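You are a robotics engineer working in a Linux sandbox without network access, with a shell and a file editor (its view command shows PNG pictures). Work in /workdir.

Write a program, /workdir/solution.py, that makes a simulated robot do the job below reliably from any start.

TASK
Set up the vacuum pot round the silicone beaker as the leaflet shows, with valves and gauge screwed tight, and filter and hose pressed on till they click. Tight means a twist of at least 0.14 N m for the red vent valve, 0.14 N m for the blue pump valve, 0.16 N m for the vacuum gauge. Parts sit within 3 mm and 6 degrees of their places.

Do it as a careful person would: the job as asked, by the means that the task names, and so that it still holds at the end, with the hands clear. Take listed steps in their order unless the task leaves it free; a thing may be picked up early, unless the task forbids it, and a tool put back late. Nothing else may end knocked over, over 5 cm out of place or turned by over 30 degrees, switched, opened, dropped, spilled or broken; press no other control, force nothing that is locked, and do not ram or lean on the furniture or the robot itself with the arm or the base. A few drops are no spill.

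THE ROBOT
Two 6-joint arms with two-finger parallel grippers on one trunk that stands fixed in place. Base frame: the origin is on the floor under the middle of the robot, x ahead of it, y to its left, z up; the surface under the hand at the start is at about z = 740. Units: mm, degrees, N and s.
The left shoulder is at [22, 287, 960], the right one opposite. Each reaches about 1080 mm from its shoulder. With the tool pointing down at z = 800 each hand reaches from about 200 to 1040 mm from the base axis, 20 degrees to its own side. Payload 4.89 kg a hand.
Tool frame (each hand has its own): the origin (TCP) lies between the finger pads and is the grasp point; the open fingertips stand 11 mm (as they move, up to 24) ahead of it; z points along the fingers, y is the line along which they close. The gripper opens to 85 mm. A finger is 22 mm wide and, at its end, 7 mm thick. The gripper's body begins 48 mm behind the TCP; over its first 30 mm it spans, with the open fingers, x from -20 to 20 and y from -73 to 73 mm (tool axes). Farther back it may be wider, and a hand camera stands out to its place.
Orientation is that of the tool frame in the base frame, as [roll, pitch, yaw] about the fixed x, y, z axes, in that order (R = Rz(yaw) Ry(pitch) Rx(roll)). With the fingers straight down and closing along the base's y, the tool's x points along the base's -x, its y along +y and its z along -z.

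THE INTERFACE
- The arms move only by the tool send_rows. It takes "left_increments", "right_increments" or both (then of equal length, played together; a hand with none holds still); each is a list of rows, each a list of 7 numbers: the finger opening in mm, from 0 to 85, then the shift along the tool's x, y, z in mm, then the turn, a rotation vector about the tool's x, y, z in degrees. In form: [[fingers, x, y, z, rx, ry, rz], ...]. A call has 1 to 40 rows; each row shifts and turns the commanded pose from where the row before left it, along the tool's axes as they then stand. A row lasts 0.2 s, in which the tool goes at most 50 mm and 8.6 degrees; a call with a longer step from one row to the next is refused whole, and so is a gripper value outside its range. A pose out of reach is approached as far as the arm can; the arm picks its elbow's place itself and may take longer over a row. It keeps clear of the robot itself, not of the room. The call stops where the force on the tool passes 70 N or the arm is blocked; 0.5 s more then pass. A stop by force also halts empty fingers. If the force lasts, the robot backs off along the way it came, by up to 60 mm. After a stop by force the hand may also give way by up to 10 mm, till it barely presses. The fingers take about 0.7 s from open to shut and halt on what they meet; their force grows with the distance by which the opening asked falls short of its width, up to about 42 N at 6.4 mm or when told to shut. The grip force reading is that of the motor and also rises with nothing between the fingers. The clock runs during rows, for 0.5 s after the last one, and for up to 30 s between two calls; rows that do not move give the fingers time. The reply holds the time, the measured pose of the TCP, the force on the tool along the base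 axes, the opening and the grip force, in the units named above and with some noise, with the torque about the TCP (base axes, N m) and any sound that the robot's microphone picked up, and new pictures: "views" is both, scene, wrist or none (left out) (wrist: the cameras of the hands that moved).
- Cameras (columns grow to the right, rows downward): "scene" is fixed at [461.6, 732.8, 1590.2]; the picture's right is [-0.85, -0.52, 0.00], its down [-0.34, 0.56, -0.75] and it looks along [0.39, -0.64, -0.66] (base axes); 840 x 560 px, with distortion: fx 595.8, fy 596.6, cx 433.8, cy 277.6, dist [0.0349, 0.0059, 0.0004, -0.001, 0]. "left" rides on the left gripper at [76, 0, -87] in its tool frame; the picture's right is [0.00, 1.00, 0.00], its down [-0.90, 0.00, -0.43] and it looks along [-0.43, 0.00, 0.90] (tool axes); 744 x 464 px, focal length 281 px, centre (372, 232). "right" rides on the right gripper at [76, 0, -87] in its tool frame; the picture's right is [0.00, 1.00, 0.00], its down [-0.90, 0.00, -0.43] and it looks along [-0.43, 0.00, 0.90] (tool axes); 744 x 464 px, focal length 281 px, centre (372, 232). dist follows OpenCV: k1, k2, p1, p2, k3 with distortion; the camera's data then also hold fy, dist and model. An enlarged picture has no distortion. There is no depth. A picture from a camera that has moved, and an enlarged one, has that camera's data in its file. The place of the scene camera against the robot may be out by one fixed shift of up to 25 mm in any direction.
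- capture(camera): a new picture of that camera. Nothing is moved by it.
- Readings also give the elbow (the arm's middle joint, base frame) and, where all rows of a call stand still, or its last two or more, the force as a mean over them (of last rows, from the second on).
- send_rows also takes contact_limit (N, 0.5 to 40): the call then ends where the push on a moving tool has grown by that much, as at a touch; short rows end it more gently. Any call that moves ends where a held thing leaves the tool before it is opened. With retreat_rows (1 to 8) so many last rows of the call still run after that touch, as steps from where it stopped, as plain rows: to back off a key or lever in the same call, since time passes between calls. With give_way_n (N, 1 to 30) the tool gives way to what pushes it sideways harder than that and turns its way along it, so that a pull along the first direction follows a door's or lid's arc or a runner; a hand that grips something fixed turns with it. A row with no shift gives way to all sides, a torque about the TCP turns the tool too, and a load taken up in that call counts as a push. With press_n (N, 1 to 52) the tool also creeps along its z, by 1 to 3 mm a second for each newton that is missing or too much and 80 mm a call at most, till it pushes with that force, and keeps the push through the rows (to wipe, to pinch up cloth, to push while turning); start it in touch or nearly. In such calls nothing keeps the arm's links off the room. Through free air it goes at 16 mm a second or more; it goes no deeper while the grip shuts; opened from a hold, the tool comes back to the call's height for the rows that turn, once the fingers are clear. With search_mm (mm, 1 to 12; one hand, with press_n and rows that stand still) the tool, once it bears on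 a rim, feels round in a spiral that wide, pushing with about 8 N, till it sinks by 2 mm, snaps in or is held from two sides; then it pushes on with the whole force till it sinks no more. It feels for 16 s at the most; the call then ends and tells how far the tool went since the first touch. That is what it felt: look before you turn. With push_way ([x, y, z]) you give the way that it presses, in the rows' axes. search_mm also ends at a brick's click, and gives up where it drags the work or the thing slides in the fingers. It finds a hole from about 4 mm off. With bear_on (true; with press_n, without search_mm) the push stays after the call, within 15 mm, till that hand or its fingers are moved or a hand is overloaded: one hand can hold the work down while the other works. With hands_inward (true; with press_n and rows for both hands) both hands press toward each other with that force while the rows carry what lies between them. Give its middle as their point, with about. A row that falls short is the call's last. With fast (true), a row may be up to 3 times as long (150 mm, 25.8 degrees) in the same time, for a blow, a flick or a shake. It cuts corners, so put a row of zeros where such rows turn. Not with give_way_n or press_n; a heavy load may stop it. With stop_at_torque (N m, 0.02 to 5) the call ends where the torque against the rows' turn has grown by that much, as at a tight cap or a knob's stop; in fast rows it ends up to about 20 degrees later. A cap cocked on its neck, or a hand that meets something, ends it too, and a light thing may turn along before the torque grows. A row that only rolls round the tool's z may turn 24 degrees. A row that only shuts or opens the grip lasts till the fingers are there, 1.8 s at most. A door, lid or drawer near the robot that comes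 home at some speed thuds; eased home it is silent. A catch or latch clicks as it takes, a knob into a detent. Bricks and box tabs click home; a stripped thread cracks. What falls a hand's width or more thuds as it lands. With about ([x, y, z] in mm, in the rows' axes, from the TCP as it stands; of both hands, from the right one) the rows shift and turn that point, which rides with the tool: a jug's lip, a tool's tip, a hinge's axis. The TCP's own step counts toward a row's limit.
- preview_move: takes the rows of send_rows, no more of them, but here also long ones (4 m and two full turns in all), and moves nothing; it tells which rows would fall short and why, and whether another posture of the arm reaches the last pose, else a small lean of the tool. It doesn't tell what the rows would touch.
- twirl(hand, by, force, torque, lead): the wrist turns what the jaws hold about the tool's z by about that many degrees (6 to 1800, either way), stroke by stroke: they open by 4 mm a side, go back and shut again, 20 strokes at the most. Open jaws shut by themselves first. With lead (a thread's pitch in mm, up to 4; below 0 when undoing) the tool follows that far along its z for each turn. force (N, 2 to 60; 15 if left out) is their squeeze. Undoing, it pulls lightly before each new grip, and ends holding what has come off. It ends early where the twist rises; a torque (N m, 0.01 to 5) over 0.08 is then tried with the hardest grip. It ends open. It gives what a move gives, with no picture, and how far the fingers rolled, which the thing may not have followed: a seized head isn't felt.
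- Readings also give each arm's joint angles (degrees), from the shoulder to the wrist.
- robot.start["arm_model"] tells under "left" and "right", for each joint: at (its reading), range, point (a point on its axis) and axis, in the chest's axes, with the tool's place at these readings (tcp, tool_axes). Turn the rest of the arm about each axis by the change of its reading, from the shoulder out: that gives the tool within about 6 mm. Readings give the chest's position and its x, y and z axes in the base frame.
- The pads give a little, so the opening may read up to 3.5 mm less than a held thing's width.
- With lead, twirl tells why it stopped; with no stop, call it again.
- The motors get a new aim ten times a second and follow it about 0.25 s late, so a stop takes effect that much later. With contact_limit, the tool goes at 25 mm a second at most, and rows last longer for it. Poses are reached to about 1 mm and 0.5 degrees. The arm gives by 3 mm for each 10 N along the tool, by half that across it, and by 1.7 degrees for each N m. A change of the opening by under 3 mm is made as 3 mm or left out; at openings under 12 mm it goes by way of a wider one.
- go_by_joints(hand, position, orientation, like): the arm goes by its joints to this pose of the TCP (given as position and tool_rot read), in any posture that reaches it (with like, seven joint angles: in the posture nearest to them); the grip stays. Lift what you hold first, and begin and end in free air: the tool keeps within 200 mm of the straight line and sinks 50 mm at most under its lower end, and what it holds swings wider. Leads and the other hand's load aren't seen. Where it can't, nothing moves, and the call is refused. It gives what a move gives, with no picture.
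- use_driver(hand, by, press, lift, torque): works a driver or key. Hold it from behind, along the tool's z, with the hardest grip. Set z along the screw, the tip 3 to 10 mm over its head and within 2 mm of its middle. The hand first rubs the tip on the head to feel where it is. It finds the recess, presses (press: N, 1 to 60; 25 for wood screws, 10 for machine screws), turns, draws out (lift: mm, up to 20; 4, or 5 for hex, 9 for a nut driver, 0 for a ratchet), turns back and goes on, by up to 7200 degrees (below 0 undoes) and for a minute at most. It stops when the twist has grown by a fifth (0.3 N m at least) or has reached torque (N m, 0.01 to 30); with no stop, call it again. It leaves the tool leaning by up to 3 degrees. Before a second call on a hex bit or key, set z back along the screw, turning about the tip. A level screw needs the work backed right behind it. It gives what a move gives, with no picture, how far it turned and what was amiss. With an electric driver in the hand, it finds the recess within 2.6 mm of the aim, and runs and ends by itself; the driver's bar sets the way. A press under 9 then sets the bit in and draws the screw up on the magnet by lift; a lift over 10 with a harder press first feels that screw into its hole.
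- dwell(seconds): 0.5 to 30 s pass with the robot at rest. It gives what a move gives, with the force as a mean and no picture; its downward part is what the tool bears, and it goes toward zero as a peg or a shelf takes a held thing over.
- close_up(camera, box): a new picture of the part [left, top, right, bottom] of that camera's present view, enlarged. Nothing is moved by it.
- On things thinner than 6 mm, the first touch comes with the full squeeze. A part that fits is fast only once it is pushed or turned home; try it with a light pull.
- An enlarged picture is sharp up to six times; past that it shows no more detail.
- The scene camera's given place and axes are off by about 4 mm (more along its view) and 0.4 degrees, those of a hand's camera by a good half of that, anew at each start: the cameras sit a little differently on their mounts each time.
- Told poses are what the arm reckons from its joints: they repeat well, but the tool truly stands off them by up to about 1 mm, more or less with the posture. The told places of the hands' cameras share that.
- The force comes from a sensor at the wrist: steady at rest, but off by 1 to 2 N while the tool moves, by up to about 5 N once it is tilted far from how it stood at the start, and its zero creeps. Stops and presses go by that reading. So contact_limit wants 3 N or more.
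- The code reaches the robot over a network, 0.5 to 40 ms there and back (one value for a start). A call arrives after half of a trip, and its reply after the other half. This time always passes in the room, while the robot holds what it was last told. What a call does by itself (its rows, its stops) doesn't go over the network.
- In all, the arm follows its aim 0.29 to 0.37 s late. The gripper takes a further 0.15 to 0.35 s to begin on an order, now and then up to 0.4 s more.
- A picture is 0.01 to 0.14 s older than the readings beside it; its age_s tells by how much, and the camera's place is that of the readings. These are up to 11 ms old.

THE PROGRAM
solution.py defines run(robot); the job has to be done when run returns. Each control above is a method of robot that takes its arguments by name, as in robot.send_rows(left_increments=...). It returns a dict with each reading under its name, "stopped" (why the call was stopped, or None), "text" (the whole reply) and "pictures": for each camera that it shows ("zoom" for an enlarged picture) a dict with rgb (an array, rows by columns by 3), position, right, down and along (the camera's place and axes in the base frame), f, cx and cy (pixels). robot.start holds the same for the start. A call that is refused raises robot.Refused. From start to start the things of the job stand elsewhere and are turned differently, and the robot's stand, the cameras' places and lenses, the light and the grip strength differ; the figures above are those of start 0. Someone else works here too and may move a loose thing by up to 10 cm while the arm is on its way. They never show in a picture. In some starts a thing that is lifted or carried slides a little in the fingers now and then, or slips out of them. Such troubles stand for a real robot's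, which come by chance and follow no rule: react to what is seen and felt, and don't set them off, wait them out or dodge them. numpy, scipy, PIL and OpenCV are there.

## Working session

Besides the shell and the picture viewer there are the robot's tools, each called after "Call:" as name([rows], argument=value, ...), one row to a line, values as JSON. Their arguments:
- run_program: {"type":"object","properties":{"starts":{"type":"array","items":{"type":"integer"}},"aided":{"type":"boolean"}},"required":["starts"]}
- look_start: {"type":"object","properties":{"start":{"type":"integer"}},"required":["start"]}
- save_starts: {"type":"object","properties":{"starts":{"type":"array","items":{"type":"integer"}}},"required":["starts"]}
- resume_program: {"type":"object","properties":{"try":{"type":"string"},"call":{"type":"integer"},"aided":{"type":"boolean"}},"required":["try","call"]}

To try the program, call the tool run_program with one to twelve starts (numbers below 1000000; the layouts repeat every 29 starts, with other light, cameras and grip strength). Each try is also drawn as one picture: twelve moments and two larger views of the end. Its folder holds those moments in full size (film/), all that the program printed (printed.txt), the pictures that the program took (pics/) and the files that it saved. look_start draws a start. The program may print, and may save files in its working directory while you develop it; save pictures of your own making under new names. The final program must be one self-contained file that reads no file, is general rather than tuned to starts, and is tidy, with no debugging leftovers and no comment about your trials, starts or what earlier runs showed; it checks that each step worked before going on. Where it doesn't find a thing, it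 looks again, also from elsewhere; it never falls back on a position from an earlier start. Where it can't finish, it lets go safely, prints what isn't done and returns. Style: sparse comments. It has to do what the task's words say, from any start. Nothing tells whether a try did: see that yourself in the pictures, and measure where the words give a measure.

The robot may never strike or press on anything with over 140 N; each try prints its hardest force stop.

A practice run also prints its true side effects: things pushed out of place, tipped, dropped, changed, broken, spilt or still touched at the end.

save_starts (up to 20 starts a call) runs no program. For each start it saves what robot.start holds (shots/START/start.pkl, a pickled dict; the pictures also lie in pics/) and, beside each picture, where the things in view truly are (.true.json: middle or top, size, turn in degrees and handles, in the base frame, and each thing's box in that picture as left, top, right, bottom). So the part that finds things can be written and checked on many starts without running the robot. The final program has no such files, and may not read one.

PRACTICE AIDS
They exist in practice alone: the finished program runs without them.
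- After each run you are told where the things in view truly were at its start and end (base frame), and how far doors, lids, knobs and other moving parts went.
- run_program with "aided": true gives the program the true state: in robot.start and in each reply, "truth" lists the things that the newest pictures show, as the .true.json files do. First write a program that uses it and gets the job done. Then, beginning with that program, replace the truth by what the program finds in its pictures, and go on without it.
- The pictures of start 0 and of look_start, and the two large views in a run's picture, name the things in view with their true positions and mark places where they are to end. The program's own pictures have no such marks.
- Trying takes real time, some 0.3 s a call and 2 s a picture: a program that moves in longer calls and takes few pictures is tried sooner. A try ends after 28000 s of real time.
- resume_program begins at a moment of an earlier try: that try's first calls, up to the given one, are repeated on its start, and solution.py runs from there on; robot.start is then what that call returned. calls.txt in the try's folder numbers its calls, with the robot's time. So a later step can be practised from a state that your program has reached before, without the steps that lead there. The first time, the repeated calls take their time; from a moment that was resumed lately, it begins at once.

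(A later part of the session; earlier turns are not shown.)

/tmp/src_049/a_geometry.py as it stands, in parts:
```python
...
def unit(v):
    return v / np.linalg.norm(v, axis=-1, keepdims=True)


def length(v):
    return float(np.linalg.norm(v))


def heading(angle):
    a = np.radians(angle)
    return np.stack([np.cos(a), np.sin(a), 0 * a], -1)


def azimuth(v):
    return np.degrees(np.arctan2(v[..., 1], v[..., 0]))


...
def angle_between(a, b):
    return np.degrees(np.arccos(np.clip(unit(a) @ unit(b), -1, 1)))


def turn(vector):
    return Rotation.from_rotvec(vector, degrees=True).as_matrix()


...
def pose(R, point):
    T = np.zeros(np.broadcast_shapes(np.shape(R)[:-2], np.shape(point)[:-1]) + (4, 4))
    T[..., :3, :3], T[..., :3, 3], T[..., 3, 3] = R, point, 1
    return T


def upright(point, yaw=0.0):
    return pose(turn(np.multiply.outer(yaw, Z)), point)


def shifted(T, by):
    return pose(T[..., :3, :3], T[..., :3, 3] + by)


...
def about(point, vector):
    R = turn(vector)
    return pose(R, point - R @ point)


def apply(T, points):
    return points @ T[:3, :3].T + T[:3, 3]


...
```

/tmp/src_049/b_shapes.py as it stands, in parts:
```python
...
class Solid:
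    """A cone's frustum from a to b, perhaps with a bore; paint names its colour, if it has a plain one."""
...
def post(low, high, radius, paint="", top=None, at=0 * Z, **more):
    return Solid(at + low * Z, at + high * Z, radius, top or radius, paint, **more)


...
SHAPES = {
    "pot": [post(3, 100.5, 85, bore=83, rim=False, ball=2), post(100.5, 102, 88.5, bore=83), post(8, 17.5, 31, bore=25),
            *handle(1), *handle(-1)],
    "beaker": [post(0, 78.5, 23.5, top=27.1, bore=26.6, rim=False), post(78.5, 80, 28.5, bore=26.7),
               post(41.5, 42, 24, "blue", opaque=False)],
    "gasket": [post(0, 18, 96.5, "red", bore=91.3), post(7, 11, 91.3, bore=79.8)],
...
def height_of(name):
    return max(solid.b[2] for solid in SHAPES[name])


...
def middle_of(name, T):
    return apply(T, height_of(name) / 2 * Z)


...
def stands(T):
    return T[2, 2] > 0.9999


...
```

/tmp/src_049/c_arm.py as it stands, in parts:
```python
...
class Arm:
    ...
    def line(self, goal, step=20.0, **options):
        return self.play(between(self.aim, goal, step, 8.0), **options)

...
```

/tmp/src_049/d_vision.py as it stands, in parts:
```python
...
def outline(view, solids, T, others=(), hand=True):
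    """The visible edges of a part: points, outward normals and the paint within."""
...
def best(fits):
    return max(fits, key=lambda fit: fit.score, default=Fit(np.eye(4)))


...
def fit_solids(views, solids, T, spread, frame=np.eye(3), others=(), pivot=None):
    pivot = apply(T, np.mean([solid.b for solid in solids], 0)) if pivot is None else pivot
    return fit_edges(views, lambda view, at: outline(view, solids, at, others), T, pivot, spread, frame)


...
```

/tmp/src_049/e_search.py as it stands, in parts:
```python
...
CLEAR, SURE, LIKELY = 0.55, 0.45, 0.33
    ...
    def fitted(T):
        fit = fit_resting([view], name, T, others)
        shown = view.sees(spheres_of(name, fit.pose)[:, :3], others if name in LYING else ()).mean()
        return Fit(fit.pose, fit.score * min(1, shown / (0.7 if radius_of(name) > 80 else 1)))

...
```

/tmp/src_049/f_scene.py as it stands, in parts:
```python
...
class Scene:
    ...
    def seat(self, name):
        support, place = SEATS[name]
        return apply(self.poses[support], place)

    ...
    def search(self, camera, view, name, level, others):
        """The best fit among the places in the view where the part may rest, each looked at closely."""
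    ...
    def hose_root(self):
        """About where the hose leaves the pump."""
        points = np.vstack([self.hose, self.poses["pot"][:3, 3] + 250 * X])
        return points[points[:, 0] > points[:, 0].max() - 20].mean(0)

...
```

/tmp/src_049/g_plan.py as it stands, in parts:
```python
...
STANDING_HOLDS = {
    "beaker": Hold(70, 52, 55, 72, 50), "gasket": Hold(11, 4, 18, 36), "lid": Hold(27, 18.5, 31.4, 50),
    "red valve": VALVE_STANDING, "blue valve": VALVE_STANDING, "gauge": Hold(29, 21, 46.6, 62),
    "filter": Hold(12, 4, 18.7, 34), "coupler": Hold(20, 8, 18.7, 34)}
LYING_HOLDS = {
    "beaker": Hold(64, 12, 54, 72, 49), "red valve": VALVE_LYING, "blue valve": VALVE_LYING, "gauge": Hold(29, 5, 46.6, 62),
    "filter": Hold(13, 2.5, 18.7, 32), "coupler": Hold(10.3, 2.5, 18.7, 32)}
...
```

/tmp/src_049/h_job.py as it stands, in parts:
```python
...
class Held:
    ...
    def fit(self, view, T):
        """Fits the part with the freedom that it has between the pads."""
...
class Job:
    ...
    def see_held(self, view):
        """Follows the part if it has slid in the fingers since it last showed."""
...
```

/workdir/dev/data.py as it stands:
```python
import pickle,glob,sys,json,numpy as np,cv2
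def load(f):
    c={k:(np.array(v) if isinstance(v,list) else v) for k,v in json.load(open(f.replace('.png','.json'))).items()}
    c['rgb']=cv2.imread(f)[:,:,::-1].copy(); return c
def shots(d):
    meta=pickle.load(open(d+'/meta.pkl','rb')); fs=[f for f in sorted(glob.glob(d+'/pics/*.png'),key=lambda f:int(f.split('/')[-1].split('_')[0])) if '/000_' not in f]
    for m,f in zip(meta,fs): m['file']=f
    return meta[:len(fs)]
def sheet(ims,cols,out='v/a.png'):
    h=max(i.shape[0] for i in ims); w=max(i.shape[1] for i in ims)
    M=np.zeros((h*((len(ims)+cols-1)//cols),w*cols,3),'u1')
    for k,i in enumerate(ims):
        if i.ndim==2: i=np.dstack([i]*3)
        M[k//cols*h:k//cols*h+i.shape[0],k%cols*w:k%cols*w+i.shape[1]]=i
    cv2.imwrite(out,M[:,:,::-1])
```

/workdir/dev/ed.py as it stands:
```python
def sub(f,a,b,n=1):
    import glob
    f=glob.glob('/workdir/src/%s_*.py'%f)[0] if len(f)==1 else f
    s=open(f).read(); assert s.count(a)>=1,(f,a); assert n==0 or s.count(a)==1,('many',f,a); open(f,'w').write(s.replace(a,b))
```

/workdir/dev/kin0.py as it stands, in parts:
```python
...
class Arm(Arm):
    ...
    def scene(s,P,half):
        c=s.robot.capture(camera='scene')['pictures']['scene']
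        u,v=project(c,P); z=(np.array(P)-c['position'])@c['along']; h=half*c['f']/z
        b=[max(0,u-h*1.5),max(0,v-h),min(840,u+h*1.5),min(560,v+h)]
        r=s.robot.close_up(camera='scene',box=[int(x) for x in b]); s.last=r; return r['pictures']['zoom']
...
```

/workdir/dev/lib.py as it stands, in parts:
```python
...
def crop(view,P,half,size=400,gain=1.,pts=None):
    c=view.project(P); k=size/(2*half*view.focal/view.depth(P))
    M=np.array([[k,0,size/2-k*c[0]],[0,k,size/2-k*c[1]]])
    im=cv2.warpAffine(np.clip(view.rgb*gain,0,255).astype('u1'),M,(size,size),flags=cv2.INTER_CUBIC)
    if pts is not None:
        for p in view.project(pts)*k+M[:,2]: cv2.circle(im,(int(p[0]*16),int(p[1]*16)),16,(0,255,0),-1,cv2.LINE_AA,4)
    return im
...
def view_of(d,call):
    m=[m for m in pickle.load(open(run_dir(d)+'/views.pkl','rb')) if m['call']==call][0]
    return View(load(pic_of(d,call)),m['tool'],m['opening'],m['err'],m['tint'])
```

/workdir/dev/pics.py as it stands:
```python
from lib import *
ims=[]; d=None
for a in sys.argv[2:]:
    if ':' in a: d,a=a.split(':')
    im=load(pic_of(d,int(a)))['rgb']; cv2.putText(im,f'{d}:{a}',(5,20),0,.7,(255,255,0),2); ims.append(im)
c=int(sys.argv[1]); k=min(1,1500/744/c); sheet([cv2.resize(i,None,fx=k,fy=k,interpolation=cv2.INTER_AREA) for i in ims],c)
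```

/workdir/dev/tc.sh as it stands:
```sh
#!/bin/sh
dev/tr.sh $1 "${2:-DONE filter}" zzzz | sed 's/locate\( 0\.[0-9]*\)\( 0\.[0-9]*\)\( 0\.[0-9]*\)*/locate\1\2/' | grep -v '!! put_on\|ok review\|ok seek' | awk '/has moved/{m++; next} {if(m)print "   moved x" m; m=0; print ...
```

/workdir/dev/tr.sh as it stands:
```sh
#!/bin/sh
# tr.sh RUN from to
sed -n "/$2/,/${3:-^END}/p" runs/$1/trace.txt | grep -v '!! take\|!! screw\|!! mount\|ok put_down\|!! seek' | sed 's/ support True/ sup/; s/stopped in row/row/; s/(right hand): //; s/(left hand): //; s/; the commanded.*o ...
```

```bash
cd /workdir; sed -n '/^53[7-9] \|^54[0-2] \|^61[3-8] /p' runs/049_start253/rows.txt | cut -c1-190; rm -f v/a.png; python dev/pics.py 3 049_start253:481 491 515 537 542 618
```

```text
538 r 8 g32 [-148.6 -229.5 -213.2  -23.5  -23.8   22.3] | [ 600.5 -520.8 1199.1] [179.8 -25.1  90. ] F [ 1.2 -0.2  0.2] T [0.04, 0.14, 0.08] w 31.8 0.0
539 r 2 g32 [0. 0. 0. 0. 0. 0.] | [ 600.7 -520.9 1198.8] [179.9 -25.   90. ] F [0.9 0.1 0.1] T [0.01, 0.09, 0.07] w 31.8 0.0
540 l 17 g0 [-160.9   83.3 -158.6  -54.4   13.6   30. ] | [ 783.2   90.3 1159. ] [-178.8    0.5  176.3] F [-1.8 -6.2  0.9] T [-0.42, 0.03, -0.04] w 18.9 33.1
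541 l 2 g0 [0. 0. 0. 0. 0. 0.] | [ 783.3   90.6 1158.4] [-178.8    0.4  176.3] F [-1.5 -5.9 -0.8] T [-0.39, 0.09, -0.04] w 18.9 32.5
614 r 27 g32 [  32.5 -129.7 -206.2   64.8   90.1  169.2] | [ 601.5 -520.4 1199.3] [179.7 -25.   90.4] F [ 1.1 -0.8  0. ] T [0.13, 0.12, 0.05] w 31.8 0.1
615 r 2 g32 [0. 0. 0. 0. 0. 0.] | [ 601.2 -520.9 1199.3] [179.7 -24.9  90.4] F [ 0.7 -0.8 -0.2] T [0.15, 0.08, 0.03] w 31.8 0.1
616 l 17 g0 [-105.   108.  -171.1  -53.7   18.4   38.9] | [ 779.1   83.5 1160. ] [-179.4    1.   159. ] F [-2.  -5.5  1.6] T [-0.29, -0.01, -0.18] w 18.9 33.6
617 l 2 g0 [0. 0. 0. 0. 0. 0.] | [ 780.5   85.  1158.5] [-179.9    0.8  159.4] F [-1.   0.6 -0.2] T [-0.05, -0.13, 0.02] w 18.9 32.7
```

View /workdir/v/a.png

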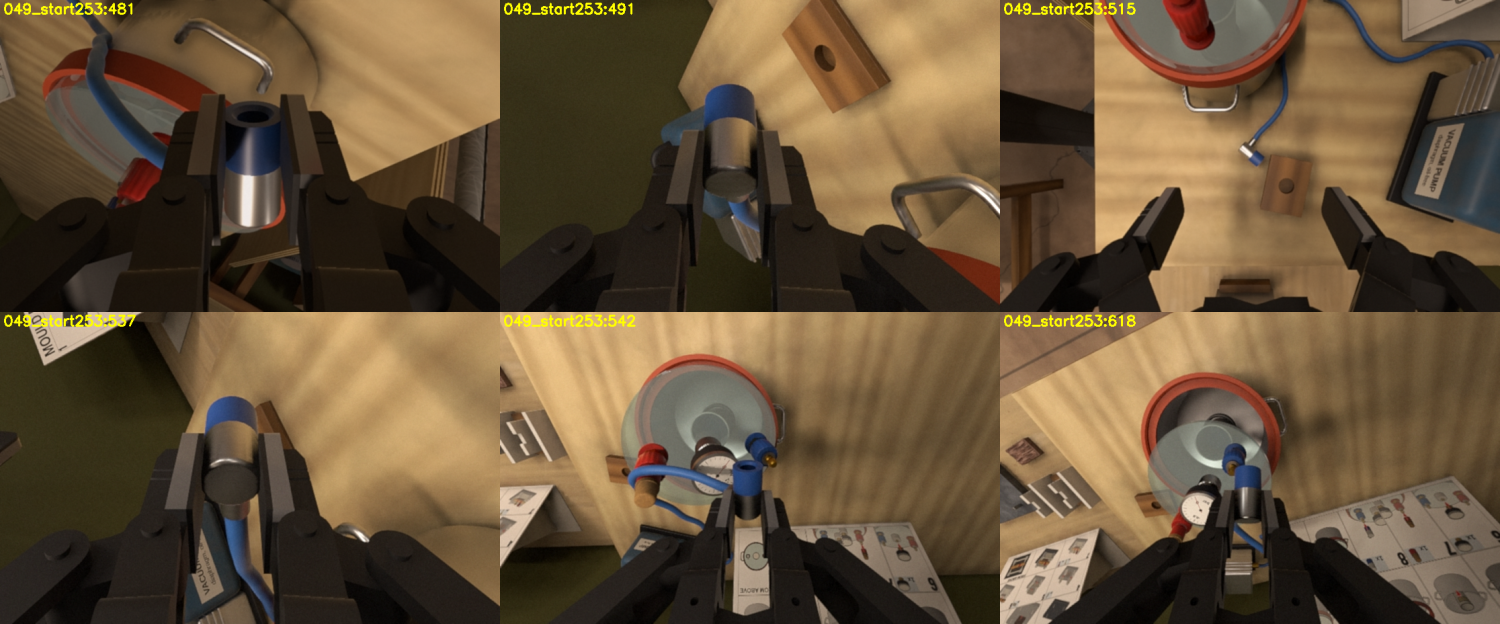

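```bash
cd /workdir; dev/tc.sh 049_start245 | head -22; echo; dev/tc.sh 049_start283 | head -22; echo;  dev/tc.sh 049_start274 | head -30; python - <<'E'
import pickle
for r in ('049_start245','049_start283','049_start274'):
    print([m['call'] for m in pickle.load(open('runs/'+r+'/views.pkl','rb')) if m['call']>370][:60])
E
```

```text
[385 782] DONE filter cpu 73
   moved x1
[393 789] locate 0.62 0.61 by [ 0.1 0.1 -0.1] coupler [ 623.6 -200.5 886.3] yaw -111 tilt 89.5 TRUE [618, -199] 876.0 y-21 t90
[395 789] PLAN coupler right 1.6 w 18.7 32 pick lean 45 tw -111 lo place lean 45 tw -70 hi yaw 2
[399 797] locate 0.58 0.59 by [1.1 4.6 1. ] coupler [ 624.9 -196. 887.3] yaw -110 tilt 90.7 TRUE [618, -199] 876.0 y-21 t90
[403 805] took 0.60 shown 0.65 [-0.6 -0.7 -0.4] 0.2 w 18.4 coupler [ 624.6 -195.1 887.3] yaw -110 tilt 90.7 TRUE [619, -200] 906.0 y-19 t90 F [ 0.6 -1.2 -0.8]
[407 816] held 0.48 [0.7 0.1 0.5] 0.1 coupler [ 725.4 0.7 1114.2] yaw 2 tilt 0.1 TRUE [731, 0] 1118.0 y-88 t1
[407 816] sup 0.68 0.33 by [ 0.4 0.3 -0.4] seat [ 726.3 2.6 1043. ] blue valve [ 726.3 2.6 1003.3] yaw -1 TRUE [726, 2] 1002.0 y75 t0
[411 821] held 0.50 [0.7 0.2 0.5] 0.1 coupler [ 726. 3.1 1066.8] yaw 2 tilt 0.1 TRUE [731, 2] 1070.0 y-88 t1
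[411 821] sup 0.61 0.37 by [-0.2 -0.1 -0.2] seat [ 726.1 2.5 1042.8] blue valve [ 726.1 2.5 1003.1] yaw -1 TRUE [726, 2] 1002.0 y75 t0
 [-6.6 -3.1 8.9] [ 0.7 -0.7 15.6] [ 0.5 -2.6 13.7] [-0.1 1.2 16.4] [ 2.3 -0.6 16.7] [-2. -1.2 13.1] [ 2. -4.9 10.3] [ 3.3 -3. 12.7] [-1.4 -3.7 10. ] [-1.2 3. 16.1] [ 3.2 1.4 17.4] [-4. 2.3 9.5] [ 3. -3.5 11.5] [-1.8 -4.1 10. ] [-0.9 4.7 17.8] [-2. 4. 15.3] [ 3.7 -5.6 10. ] [-1.6 6.3 17.9] [ 5.5 -5.2 10. ] [ 1.2 -5.5 10.1] [ 1.3 6.4 21.7] [-3.7 6.4 7.9] [ 4.9 1.8 19.6] [-3. -0.6 9.4] [ 4.8 -1.3 15.1] [-2.4 -2. 9.4] [ 4.1 2.6 18.5] [-3.1 1.1 10. ]
[471 921] held 0.47 [-1.8 0.1 -1.4] 0.8 SLID coupler [ 722.9 -174.9 920. ] yaw 160 tilt 89.8 TRUE [719, -170] 899.0 y-142 t103
 [ 14.7 -184.6 -147.6]
   moved x2
[514 951] locate 0.43 0.43 by [-1.7 -3.7 0. ] coupler [ 687.9 -270.7 877.1] yaw 147 TRUE [685, 
[516 951] PLAN coupler right 5.9 w 18.7 34 pick lean 30 tw -33 hi place lean 30 tw -133 hi yaw 47
   moved x2
[545 966] locate 0.45 0.45 by [-0.7 -2. 0. ] coupler [ 687.8 -270.2 877.1] yaw -118 TRUE [685, 
[547 966] PLAN coupler right 3.9 w 18.7 34 pick lean 15 tw 62 hi place lean 15 tw -58 hi yaw 122
   moved x2
[577 988] locate 0.46 0.46 by [-1. -0.8 -0. ] coupler [ 688.1 -269.7 877.1] yaw -118 TRUE [685,
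[579 988] PLAN coupler right 3.7 w 18.7 34 pick lean 15 tw 62 hi place lean 15 tw -58 hi yaw 122

[436 978] DONE filter cpu 111
   moved x1
[446 988] locate 0.66 0.65 by [-0.1 0.2 -0. ] coupler [ 596.8 -177.6 886.9] yaw -68 tilt 89.6 TRUE [591, -180] 878.0 y-75 t91
[448 988] PLAN coupler right 7.2 w 18.7 25.7 pick lean 46 tw -58 lo place lean 45 tw -56 hi yaw 43
[452 1000] locate 0.66 0.66 by [-2.4 2.8 0.8] coupler [ 594.2 -174.9 887.6] yaw -69 tilt 90.8 TRUE [591, -180] 878.0 y-75 t91
[456 1008] took 0.54 shown 0.54 [-0. -0. -0.] 0.0 w 18.5 coupler [ 595.6 -175.1 887.6] yaw -70 tilt 90.8 TRUE [591, -179] 908.0 y-92 t93 F [-0.6 -0.3 -0.4]
[460 1021] held 0.48 [ 2.7 -0. -0.5] 14.9 SLID coupler [ 714.3 -38.6 1114.4] yaw -54 tilt 14.8 TRUE [715, -35] 1112.0 y14 t4
[460 1021] sup 0.61 0.28 by [ 1.3 1. -0. ] seat [ 714.5 -35.1 1042.4] blue valve [ 714.5 -35.1 1002.7] yaw -0 TRUE [714, -36] 1002.0 y-116 t0
[464 1026] held 0.45 [ 3.8 -0.1 2.9] 0.4 SLID coupler [ 711.5 -30.8 1065.4] yaw 43 tilt 0.4 TRUE [715, -31] 1060.0 y15 t19
[464 1026] sup 0.54 0.25 by [-0.6 -0.7 0.9] seat [ 713.9 -35.8 1043.3] blue valve [ 713.9 -35.8 1003.6] yaw -0 TRUE [714, -36] 1002.0 y-116 t0
 [ 1.6 6.2 13.9] [ 0.6 -0.6 9.6]
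[470 1040] > right ['row 12 touch'] F [ 1. -2.6 1.8] w 17.7
[472 1044] pushed False [ 3.3 -5.1 -5.7] F [ 3.6 -6.6 10.5]
[474 1048] > right ['heard: thud'] F [-0.7 -0.2 0. ] w 25.5
[475 1049] STROKE coupler right 1 lean 0 tw -0 hi
[478 1054] sup 0.78 0.62 by [-0.2 0.1 -0.9] seat [ 713.7 -35.7 1042.4] blue valve [ 713.7 -35.7 1002.7] yaw -0 TRUE [714, -36] 1002.0 y-116 t0
[481 1063] !! press the coupler has come off
[498 1077] locate 0.67 0.65 by [-0.4 0.6 0.4] coupler [ 674.9 -254.2 887.3] yaw -159 tilt 89.8 TRUE [673, -250] 874.0 y-71 t90
[500 1077] PLAN coupler right 1.3 w 18.7 32 pick lean 45 tw -159 lo place lean 45 tw -101 hi yaw -1
   moved x2
[520 1095] locate 0.71 0.70 by [-0. 0.2 0.8] coupler [ 674.9 -254.2 889.3] yaw -160 tilt 90.0 TRUE [673, -250] 874.0 y-71 t90
[522 1095] PLAN coupler right 1.3 w 18.7 32 pick lean 45 tw -160 lo place lean 45 tw -102 hi yaw -1

[379 768] DONE filter cpu 65
   moved x1
[389 777] locate 0.62 0.62 by [ 0.1 -0.2 -0.1] coupler [ 623. -200.5 886.3] yaw -112 tilt 89.8 TRUE [618, -199] 876.0 y-21 t90
[391 777] PLAN coupler right 1.6 w 18.7 32 pick lean 45 tw -112 lo place lean 45 tw -68 hi yaw 1
[395 784] locate 0.58 0.58 by [0.1 1.3 0.3] coupler [ 623.3 -199.3 886.6] yaw -111 tilt 90.3 TRUE [618, -199] 876.0 y-21 t90
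   moved x1
[411 810] locate 0.60 0.59 by [ 0. -0. 0.] coupler [ 628.3 -199.4 886.5] yaw -104 tilt 90.3 TRUE [624, -199] 875.0 y-15 t90
[413 810] PLAN coupler right 6.5 w 18.7 32 pick lean 45 tw -104 lo place lean 45 tw -94 hi yaw 1
   moved x1
[423 827] locate 0.57 0.57 by [-0.2 -1.8 -0.1] coupler [ 628. -199.7 886.6] yaw -105 tilt 90.2 TRUE [624, -199] 875.0 y-15 t90
[425 827] PLAN coupler right 6.4 w 18.7 32 pick lean 15 tw -105 lo place lean 75 tw -67 hi yaw 1
[434 838] locate 0.51 0.51 by [-0.1 0.2 0.1] coupler [ 627.9 -199.5 886.7] yaw -105 tilt 90.3 TRUE [624, -199]
[438 847] took 0.52 shown 0.52 [ 0. -0. -0.] 0.1 w 19.5 coupler [ 628.4 -200.9 886.7] yaw -99 tilt 90.3 TRUE [624, -201] 903.0 y-11 t91 F [ 1. 1.5 -0.3]
[442 859] held 0.51 [ 0.7 -0.1 -0.1] 0.2 coupler [ 722.4 -3.5 1110.7] yaw 2 tilt 0.3 TRUE [728, -5] 1110.0 y-105 t2
[442 859] sup 0.75 0.67 by [-0.5 3.5 -1.5] seat [ 723.3 0.7 1039.8] blue valve [ 723.3 0.7 1000.1] yaw -1 TRUE [724, -1] 1002.0 y79 t0
[446 864] held 0.49 [ 0.6 0.3 -0.1] 0.1 coupler [ 723.8 0.6 1063.8] yaw 2 tilt 0.4 TRUE [729, -1] 1062.0 y-107 t10
[446 864] sup 0.57 0.46 by [-0.4 0.7 -0.1] seat [ 722.9 1.3 1039.7] blue valve [ 722.9 1.3 1000. ] yaw -2 TRUE [724, -1] 1002.0 y79 t0
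 [-6. -3.1 18.9] [-1.2 -0.1 21.9] [-0.1 -2.3 17.3]
[453 875] > right ['row 3 the held thing left the tool] F [-1.5 -0.4 1.3] w 18.8
 [ 0.1 -1.9 20.9]
[456 878] > right ['row 2 the held thing left the tool] F [-1.5 -0.8 4.4] w 19.1

[457 880] > right ['heard: thud'] F [-0.2 1.7 0.5] w 85.1
[480 894] locate 0.61 0.60 by [ 0.1 -0. 0.4] coupler [551.6 -51.4 886.9] yaw -174 tilt 90.5 TRUE [551, -47] 874.0 y-85 t91
[482 894] PLAN coupler right 1.5 w 18.7 32 pick lean 45 tw -174 lo place lean 45 tw -108 hi yaw 1
   moved x2
[496 908] locate 0.60 0.60 by [-0.1 0.1 0. ] coupler [551.8 -51.3 886.7] yaw -174 tilt 89.6 TRUE [551, -47] 874.0 y-85 t91
[498 908] PLAN coupler right 1.4 w 18.7 32 pick lean 45 tw -174 lo place lean 45 tw -107 hi yaw 1
   moved x2
[512 922] locate 0.57 0.57 by [0.1 0.1 0.2] coupler [551.8 -51.2 887.3] yaw -174 tilt 89.5 TRUE [551, -47] 874.0 y-85 t91
[374, 388, 389, 392, 393, 394, 395, 398, 399, 402, 407, 411, 471, 481, 482, 483, 484, 485, 486, 489, 490, 491, 492, 493, 494, 495, 498, 499, 500, 501, 502, 503, 504, 507, 508, 509, 510, 511, 512, 513, 514, 515, 516, 519, 520, 521, 522, 523, 524, 525, 528, 529, 530, 531, 532, 533, 534, 535, 538, 539]
[405, 408, 412, 416, 433, 441, 442, 445, 446, 447, 448, 451, 452, 455, 460, 464, 478, 484, 485, 486, 487, 488, 489, 490, 493, 494, 497, 498, 499, 500, 503, 504, 505, 506, 507, 508, 509, 510, 511, 512, 515, 516, 519, 520, 521, 522, 525, 526, 527, 528, 529, 530, 531, 532, 533, 534, 537, 538, 541, 542]
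[376, 384, 385, 388, 389, 390, 391, 394, 395, 403, 406, 407, 410, 411, 412, 413, 416, 417, 418, 419, 422, 423, 424, 425, 428, 429, 430, 431, 432, 433, 434, 437, 442, 446, 459, 460, 461, 462, 463, 464, 465, 466, 469, 470, 471, 472, 473, 474, 475, 476, 479, 480, 481, 482, 485, 486, 487, 488, 491, 492]
```

```bash
cd /workdir; rm -f v/a.png; python dev/pics.py 4 049_start245:393 402 411 471 049_start274:389 437 446 481 049_start283:446 455 464 498
```

```text
(no output)
```

View /workdir/v/a.png

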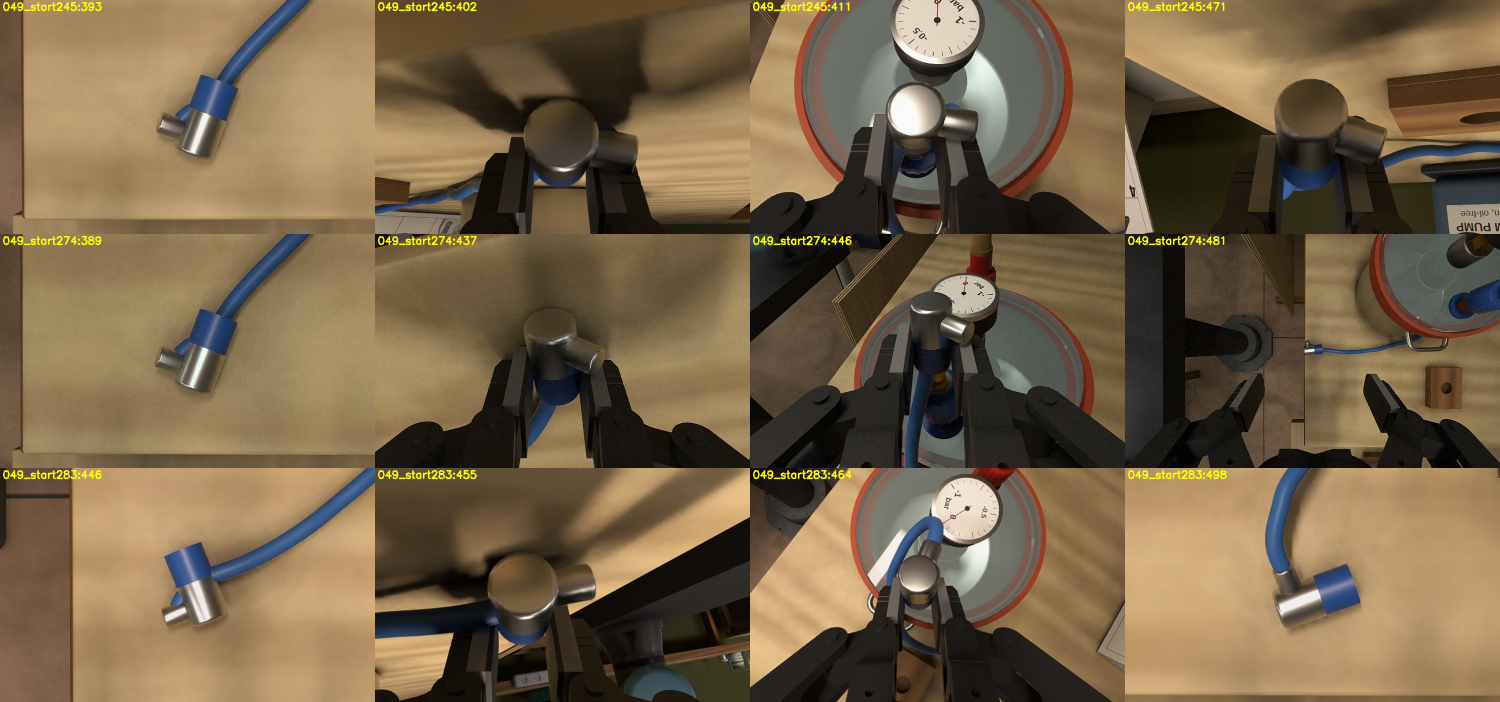

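```bash
cd /workdir; export OMP_NUM_THREADS=1; python - <<'E'
import sys; sys.path.insert(0,'dev')
from ed import sub
sub('b','''PORTS = {"red": -60 * X, "blue": 60 * X}
''','''PORTS = {"red": -60 * X, "blue": 60 * X}
COUPLER_BODY = [post(0, 15.7, 9.25, "blue"), post(15.7, 35.3, 9.3)]
BARB = Solid(np.array([9.3, 0, 27.5]), np.array([20, 0, 27.5]), 4.7, 4.7)
''')
sub('b','''    "coupler": [post(0, 15.7, 9.25, "blue"), post(15.7, 35.3, 9.3),
                Solid(np.array([9.3, 0, 27.5]), np.array([20, 0, 27.5]), 4.7, 4.7),
                Solid(np.array([20, 0, 27.5]), np.array([26, 0, 27.5]), 3.7, 3.7, "blue")],''','''    "coupler": [*COUPLER_BODY, BARB, Solid(BARB.b, BARB.b + 6 * X, 3.7, 3.7, "blue")],''')
sub('b','''30 * X if name in ("pot", "lid", "coupler") else 0 * X])''','''{"pot": 30, "lid": 30, "coupler": 8}.get(name, 0) * X])''')
sub('e','''    body, barb = SHAPES["coupler"][:2], SHAPES["coupler"][2:3]

''','')
sub('e','outline(view, barb, T, [(body, T)])','outline(view, [BARB], T, [(COUPLER_BODY, T)])')
sub('f','for solid in SHAPES["coupler"][:2]]','for solid in COUPLER_BODY]')
sub('h','fit_solids([view], SHAPES[held.name][:2], held.pose','fit_solids([view], COUPLER_BODY, held.pose')
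sub('h','''            return fit_solids([view], SHAPES[self.name], T, spread, frame, pivot=pivot)''','''            return fit_solids([view], solids, T, spread, frame, pivot=pivot)''')
sub('h','''        frame = np.c_[along, across, np.cross(along, across)]
''','''        frame, solids = np.c_[along, across, np.cross(along, across)], COUPLER_BODY if self.name == "coupler" else SHAPES[self.name]
''')
sub('h','''        if small and max(near.score, far.score) < SURE:
            swivels = [fitted(fitted(about(pivot, angle * across) @ T, 3).pose, 1.2) for angle in range(-45, 46, 10)]
            far = best([far] + [fit for fit in swivels if fit.score > far.score + 0.1])
        return far if far.score > near.score + 0.04 else near''','''        fit = far if far.score > near.score + 0.04 else near
        if small and fit.score < SURE:
            swivelled = best(fitted(fitted(about(pivot, angle * across) @ T, 3).pose, 1.2) for angle in range(-45, 46, 10))
            return swivelled if swivelled.score > fit.score + 0.2 else fit
        return fit''')
sub('g','''            wanted = azimuth(self.scene.hose_root() - self.scene.seat(name)) - 15
''','''            wanted = azimuth(self.scene.first_places.get("coupler", self.scene.hose_root()[:2]) - self.scene.seat(name)[:2])
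''')
sub('g','''        return poses[winding < 125], costs[winding < 125]''','''        fine = (winding < 125) & ((points - lid) @ unit((scene.seat("coupler") - lid) * [1, 1, 0]) > 0)  # on the blue valve's side
        return poses[fine], costs[fine]''')
sub('h','''        for limit, depth in ((10, 2), (25, 11)):
            arm.line(pose(arm.aim[:3, :3], np.r_[arm.pose[:2, 3], arm.aim[2, 3]]))
            if not arm.clicked:
                arm.line(shifted(arm.aim, (home - depth - arm.aim[2, 3]) * Z), 1.0, contact_limit=limit)
''','''        for limit, depth in ((10, 2), (33, 13) if arm.aim[2, 2] < -0.9 else (25, 11)):
            arm.line(pose(arm.aim[:3, :3], np.r_[arm.pose[:2, 3], arm.aim[2, 3]]))
            if not arm.clicked:
                arm.line(shifted(arm.aim, (home - depth - arm.aim[2, 3]) * Z), 1.0, contact_limit=limit)
        if not arm.clicked:  # let go under load, it could spring off
            arm.line(pose(arm.aim[:3, :3], arm.pose[:3, 3] + 1.5 * Z), 2)
''')
E
cat > dev/t_sw.py <<'E'
from lib import *
class A: pass
ims=[]
def T_of(x,y,z,az,tilt,barb):
    R=turn(az*Z)@turn(tilt*Y); R=max((R@turn(r*Z) for r in range(0,360,3)),key=lambda R:R[:,0]@heading(barb)); return pose(R,np.array([x,y,z])-17.65*R[:,2]*[1,1,0])
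for d,c0,T,cs in (('049_start253',491,T_of(750.4,-145.8,1023.7,128,54.1,39),[491]),('049_start283',455,T_of(595.6,-175.1,887.6,-70,90.8,-160),[455,460,464]),('049_start254',418,T_of(606.6,-191.5,887.2,-70,90.2,-160),[423,427]),('048_start224',429,T_of(752.6,-150.4,1022.5,128,35.7,38),[429,434])):
    ih=np.linalg.inv(view_of(d,c0).tool)@T
    for c in cs:
        v=view_of(d,c); a=A(); a.pose=v.tool; h=Held('coupler',a,STANDING_HOLDS['coupler'],ih,T,ih)
        f=h.fit(v,v.tool@ih); print(d,c,'%.2f'%f.score,'%.1f'%angle_between(f.pose[:3,2],(v.tool@ih)[:3,2]),(np.linalg.inv(v.tool)@f.pose)[:3,3]-ih[:3,3],v.opening)
        ims.append(crop(v,middle_of('coupler',f.pose),35,360,1.4,outline(v,COUPLER_BODY,f.pose)[0]))
cv2.imwrite('v/b.png',np.vstack([np.hstack(ims[:4]),np.hstack(ims[4:])])[...,::-1])
E
python dev/t_sw.py
```

```text
049_start253 491 0.32 0.0 [0.3  0.07 1.24] 18.9
049_start283 455 0.70 0.2 [-0.77  0.57 -0.56] 18.5
049_start283 460 0.41 0.1 [ 1.28 -0.03  0.95] 17.7
049_start283 464 0.49 0.1 [1.07 0.07 0.79] 17.7
049_start254 423 0.45 0.1 [0.16 0.19 0.13] 18.0
049_start254 427 0.55 0.7 [-6.16  0.12 -4.66] 18.0
048_start224 429 0.34 0.0 [ 0.03 -0.1   0.11] 18.9
048_start224 434 0.57 1.9 [ 3.23 -1.37 10.2 ] 18.5
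```

View /workdir/v/b.png

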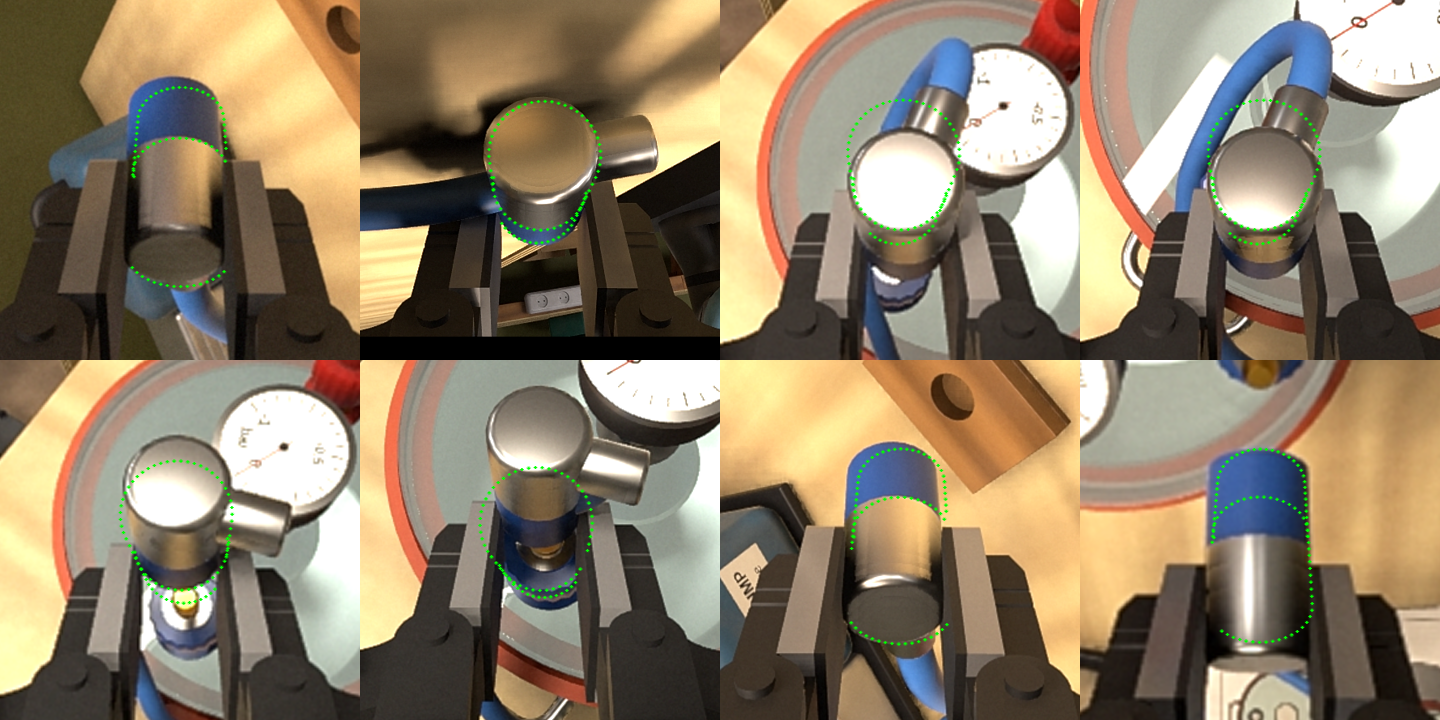

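```bash
cd /workdir; export OMP_NUM_THREADS=1; cat > dev/t_held.py <<'E'
import lib
from lib import *
import re
pat=r'(red valve|blue valve|filter|coupler) \[\s*(\S+)\s+(\S+)\s+([^\s\]]+)\s*\] yaw (\S+) tilt (\S+) TRUE \[(\S+), (\S+)\] (\S+) y(\S+) t(\S+)'
def T_of(name,x,y,z,yaw,tilt,tx,ty):
    h=height_of(name)/2
    if tilt<1 and tilt==0: return upright(np.array([x,y,z]),yaw)
    R=turn(yaw*Z)@turn(tilt*Y); R=max((R@turn(r*Z) for r in (90,-90)),key=lambda R:R[:2,0]@[tx-x,ty-y]); return pose(R,np.array([x,y,z])-h*R[:,2]*[1,1,0])
def cases():
  for d in sorted(glob.glob('/workdir/runs/04[5-9]*')+glob.glob('/workdir/runs/05*')):
    if not glob.glob(d+'/views.pkl'): continue
    calls=[m['call'] for m in pickle.load(open(d+'/views.pkl','rb'))]; cur=None; d=d.split('/')[-1]; last=None
    for l in open('/workdir/runs/'+d+'/trace.txt'):
        m=re.search(pat,l); n=re.match(r'\[(\d+)',l)
        if not n: continue
        n=int(n[1])
        if 'PLAN' in l or 'lower' in l or 'push' in l:
            if cur and cur['steps']: yield cur
            cur=None
        if 'HANDOVER' in l: ho=True
        if m and ' took ' in l:
            a=list(map(float,m.groups()[1:])); cur=dict(d=d,name=m[1],c0=max(c for c in calls if c<=n),T=T_of(m[1],*a[:7]),steps=[],ho=False)
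        elif m and ' held ' in l and cur is not None and n in calls:
            a=list(map(float,m.groups()[1:])); 
            if view_arm(d,n)!=view_arm(d,cur['c0']):
                p=cur['steps'][-1][1] if cur['steps'] else None
                if cur['steps']: yield cur
                cur=dict(d=d,name=m[1],c0=n,T=T_of(m[1],*p[:7]),steps=[],ho=True) if p else None
                if cur is None: continue
            cur['steps'].append((n,a))
def view_arm(d,n): return [m['arm'] for m in pickle.load(open('/workdir/runs/'+d+'/views.pkl','rb')) if m['call']==n][0]
class A: pass
def play(c):
    name=c['name']; v=view_of(c['d'],c['c0']); a=A(); a.pose=v.tool; T=c['T']
    h=Held(name,a,(STANDING_HOLDS if stands(T) or c['ho'] else LYING_HOLDS)[name],np.linalg.inv(v.tool)@T,T)
    if c['ho']: h.in_hand[1,3]-=apply(h.in_hand,29*Z)[1]
    h.shown=h.in_hand if c['ho'] else np.linalg.inv(v.tool)@h.fit(v,T).pose
    j=Job.__new__(Job); j.held=h; out=[]
    for n,(x,y,z,yaw,tilt,tx,ty,tz,tyaw,tt) in c['steps']:
        v=view_of(c['d'],n); a.pose=v.tool; sc=[]; f=h.fit
        h.fit=lambda *k,**kw:(sc.append(f(*k,**kw)),sc[-1])[1]
        try: j.see_held(v)
        except Trouble: pass
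        del h.fit
        P=h.pose; mid=middle_of(name,P)[:2]+(5.4*heading(tyaw+90)[:2] if name=='coupler' else 0)
        if tt<40 and angle_between(P[:3,2],Z)<45: out.append((c['d'],name,n,sc[-1].score,length(mid-[tx,ty]),P[2,3]-tz-9*np.sin(np.radians(tt)),angle_between(P[:3,2],Z),tt))
    return out
if __name__=='__main__':
    if len(sys.argv)>1: exec(open(sys.argv[1]).read(),lib.__dict__)
    from multiprocessing import Pool
    cs=[c for c in cases() if c['name'] in('coupler','filter') or hash(c['c0'])%3==0]
    with Pool(2) as p: R=[r for o in p.map(play,cs) for r in o]
    pickle.dump(R,open('/tmp/held_%s.pkl'%(sys.argv[1].split('/')[-1] if len(sys.argv)>1 else 'base'),'wb'))
    for nm in ('valve','filter','coupler'):
        E=np.array([r[3:] for r in R if nm in r[1]]); print(nm,len(E),'score',np.quantile(E[:,0],[0,.1,.5]),'xy',np.quantile(E[:,1],[.5,.9,.97]),'z',np.quantile(abs(E[:,2]),[.5,.9,.97]),'tilt',np.quantile(abs(E[:,3]-E[:,4]),[.5,.9,.97]))
    for r in R:
        if r[4]>3 or abs(r[6]-r[7])>7: print(r[0],r[1],r[2],'%.2f xy %.1f z %.1f tilt %.0f/%.0f'%r[3:])
E
time python dev/t_held.py
```

```text
valve 51 score [0.42 0.57 0.7 ] xy [0.8  2.27 2.73] z [0.8  2.36 3.74] tilt [0.68 1.63 2.07]
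filter 72 score [0.5  0.57 0.7 ] xy [1.11 2.09 3.02] z [0.9  1.58 1.82] tilt [0.6  2.65 5.77]
coupler 75 score [0.32 0.44 0.52] xy [1.19 2.64 7.86] z [1.35 4.08 9.34] tilt [ 1.39  8.29 10.79]
045_start182 coupler 848 0.53 xy 11.4 z -8.9 tilt 0/6
045_start182 coupler 852 0.51 xy 5.0 z -12.1 tilt 0/6
046_start128 filter 488 0.68 xy 4.1 z -0.1 tilt 14/1
046_start128 filter 492 0.70 xy 3.7 z 0.6 tilt 15/1
046_start133 coupler 434 0.51 xy 0.7 z -1.2 tilt 0/11
046_start133 coupler 438 0.63 xy 0.2 z -1.4 tilt 0/11
046_start133 coupler 536 0.32 xy 1.2 z -3.3 tilt 0/8
048_start215 coupler 601 0.52 xy 7.4 z -0.8 tilt 1/1
048_start228 coupler 568 0.58 xy 6.4 z -2.7 tilt 0/0
048_start230 red valve 168 0.81 xy 3.0 z -0.8 tilt 0/1
048_start230 filter 399 0.63 xy 3.1 z -1.1 tilt 0/3
049_start244 coupler 557 0.61 xy 8.0 z -3.3 tilt 1/1
049_start253 coupler 761 0.41 xy 1.6 z -9.5 tilt 0/8
049_start253 coupler 765 0.43 xy 1.8 z -9.7 tilt 0/8
049_start254 coupler 423 0.45 xy 3.7 z -0.3 tilt 0/6
049_start254 coupler 427 0.50 xy 12.6 z -1.3 tilt 0/9
049_start254 coupler 498 0.53 xy 2.3 z -0.3 tilt 0/9
049_start254 coupler 502 0.50 xy 2.4 z -0.7 tilt 0/9
049_start274 coupler 446 0.57 xy 0.0 z 0.2 tilt 1/10
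049_start283 coupler 732 0.53 xy 2.0 z -1.3 tilt 0/16
049_start283 coupler 736 0.55 xy 2.0 z -1.5 tilt 0/16
real	0m44.349s
user	1m21.331s
sys	0m2.168s
```

```bash
cd /workdir; export OMP_NUM_THREADS=1; cat > dev/t_held_pic.py <<'E'
import t_held,lib
from t_held import *
if sys.argv[1]!='-': exec(open(sys.argv[1]).read(),lib.__dict__)
want=[(a.split(':')[0],int(a.split(':')[1])) for a in sys.argv[2:]]; ims=[]
_sh=lib.Job.see_held
def sh(s,v):
    try: _sh(s,v)
    finally: log.append((v,s.held.arm.pose@s.held.shown,s.held.name))
lib.Job.see_held=sh
for c in cases():
    ns=[n for n,_ in c['steps'] if (c['d'],n) in want]
    if ns:
        log=[]; play(c)
        for (n,_),(v,P,name) in zip(c['steps'],log):
            if n in ns:
                im=crop(v,middle_of(name,P),38,300,1.3,outline(v,COUPLER_BODY if name=='coupler' else SHAPES[name],P)[0]); cv2.putText(im,'%s:%d'%(c['d'],n),(2,14),0,.5,(255,255,0),1); ims.append(im)
while len(ims)%5: ims.append(0*ims[0])
cv2.imwrite('v/b.png',np.vstack([np.hstack(ims[i:i+5]) for i in range(0,len(ims),5)])[...,::-1])
E
python dev/t_held_pic.py - 045_start182:848 045_start182:852 046_start133:438 046_start133:536 048_start215:601 048_start228:568 049_start244:557 049_start253:765 049_start254:502 049_start283:736
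```

```text
(no output)
```

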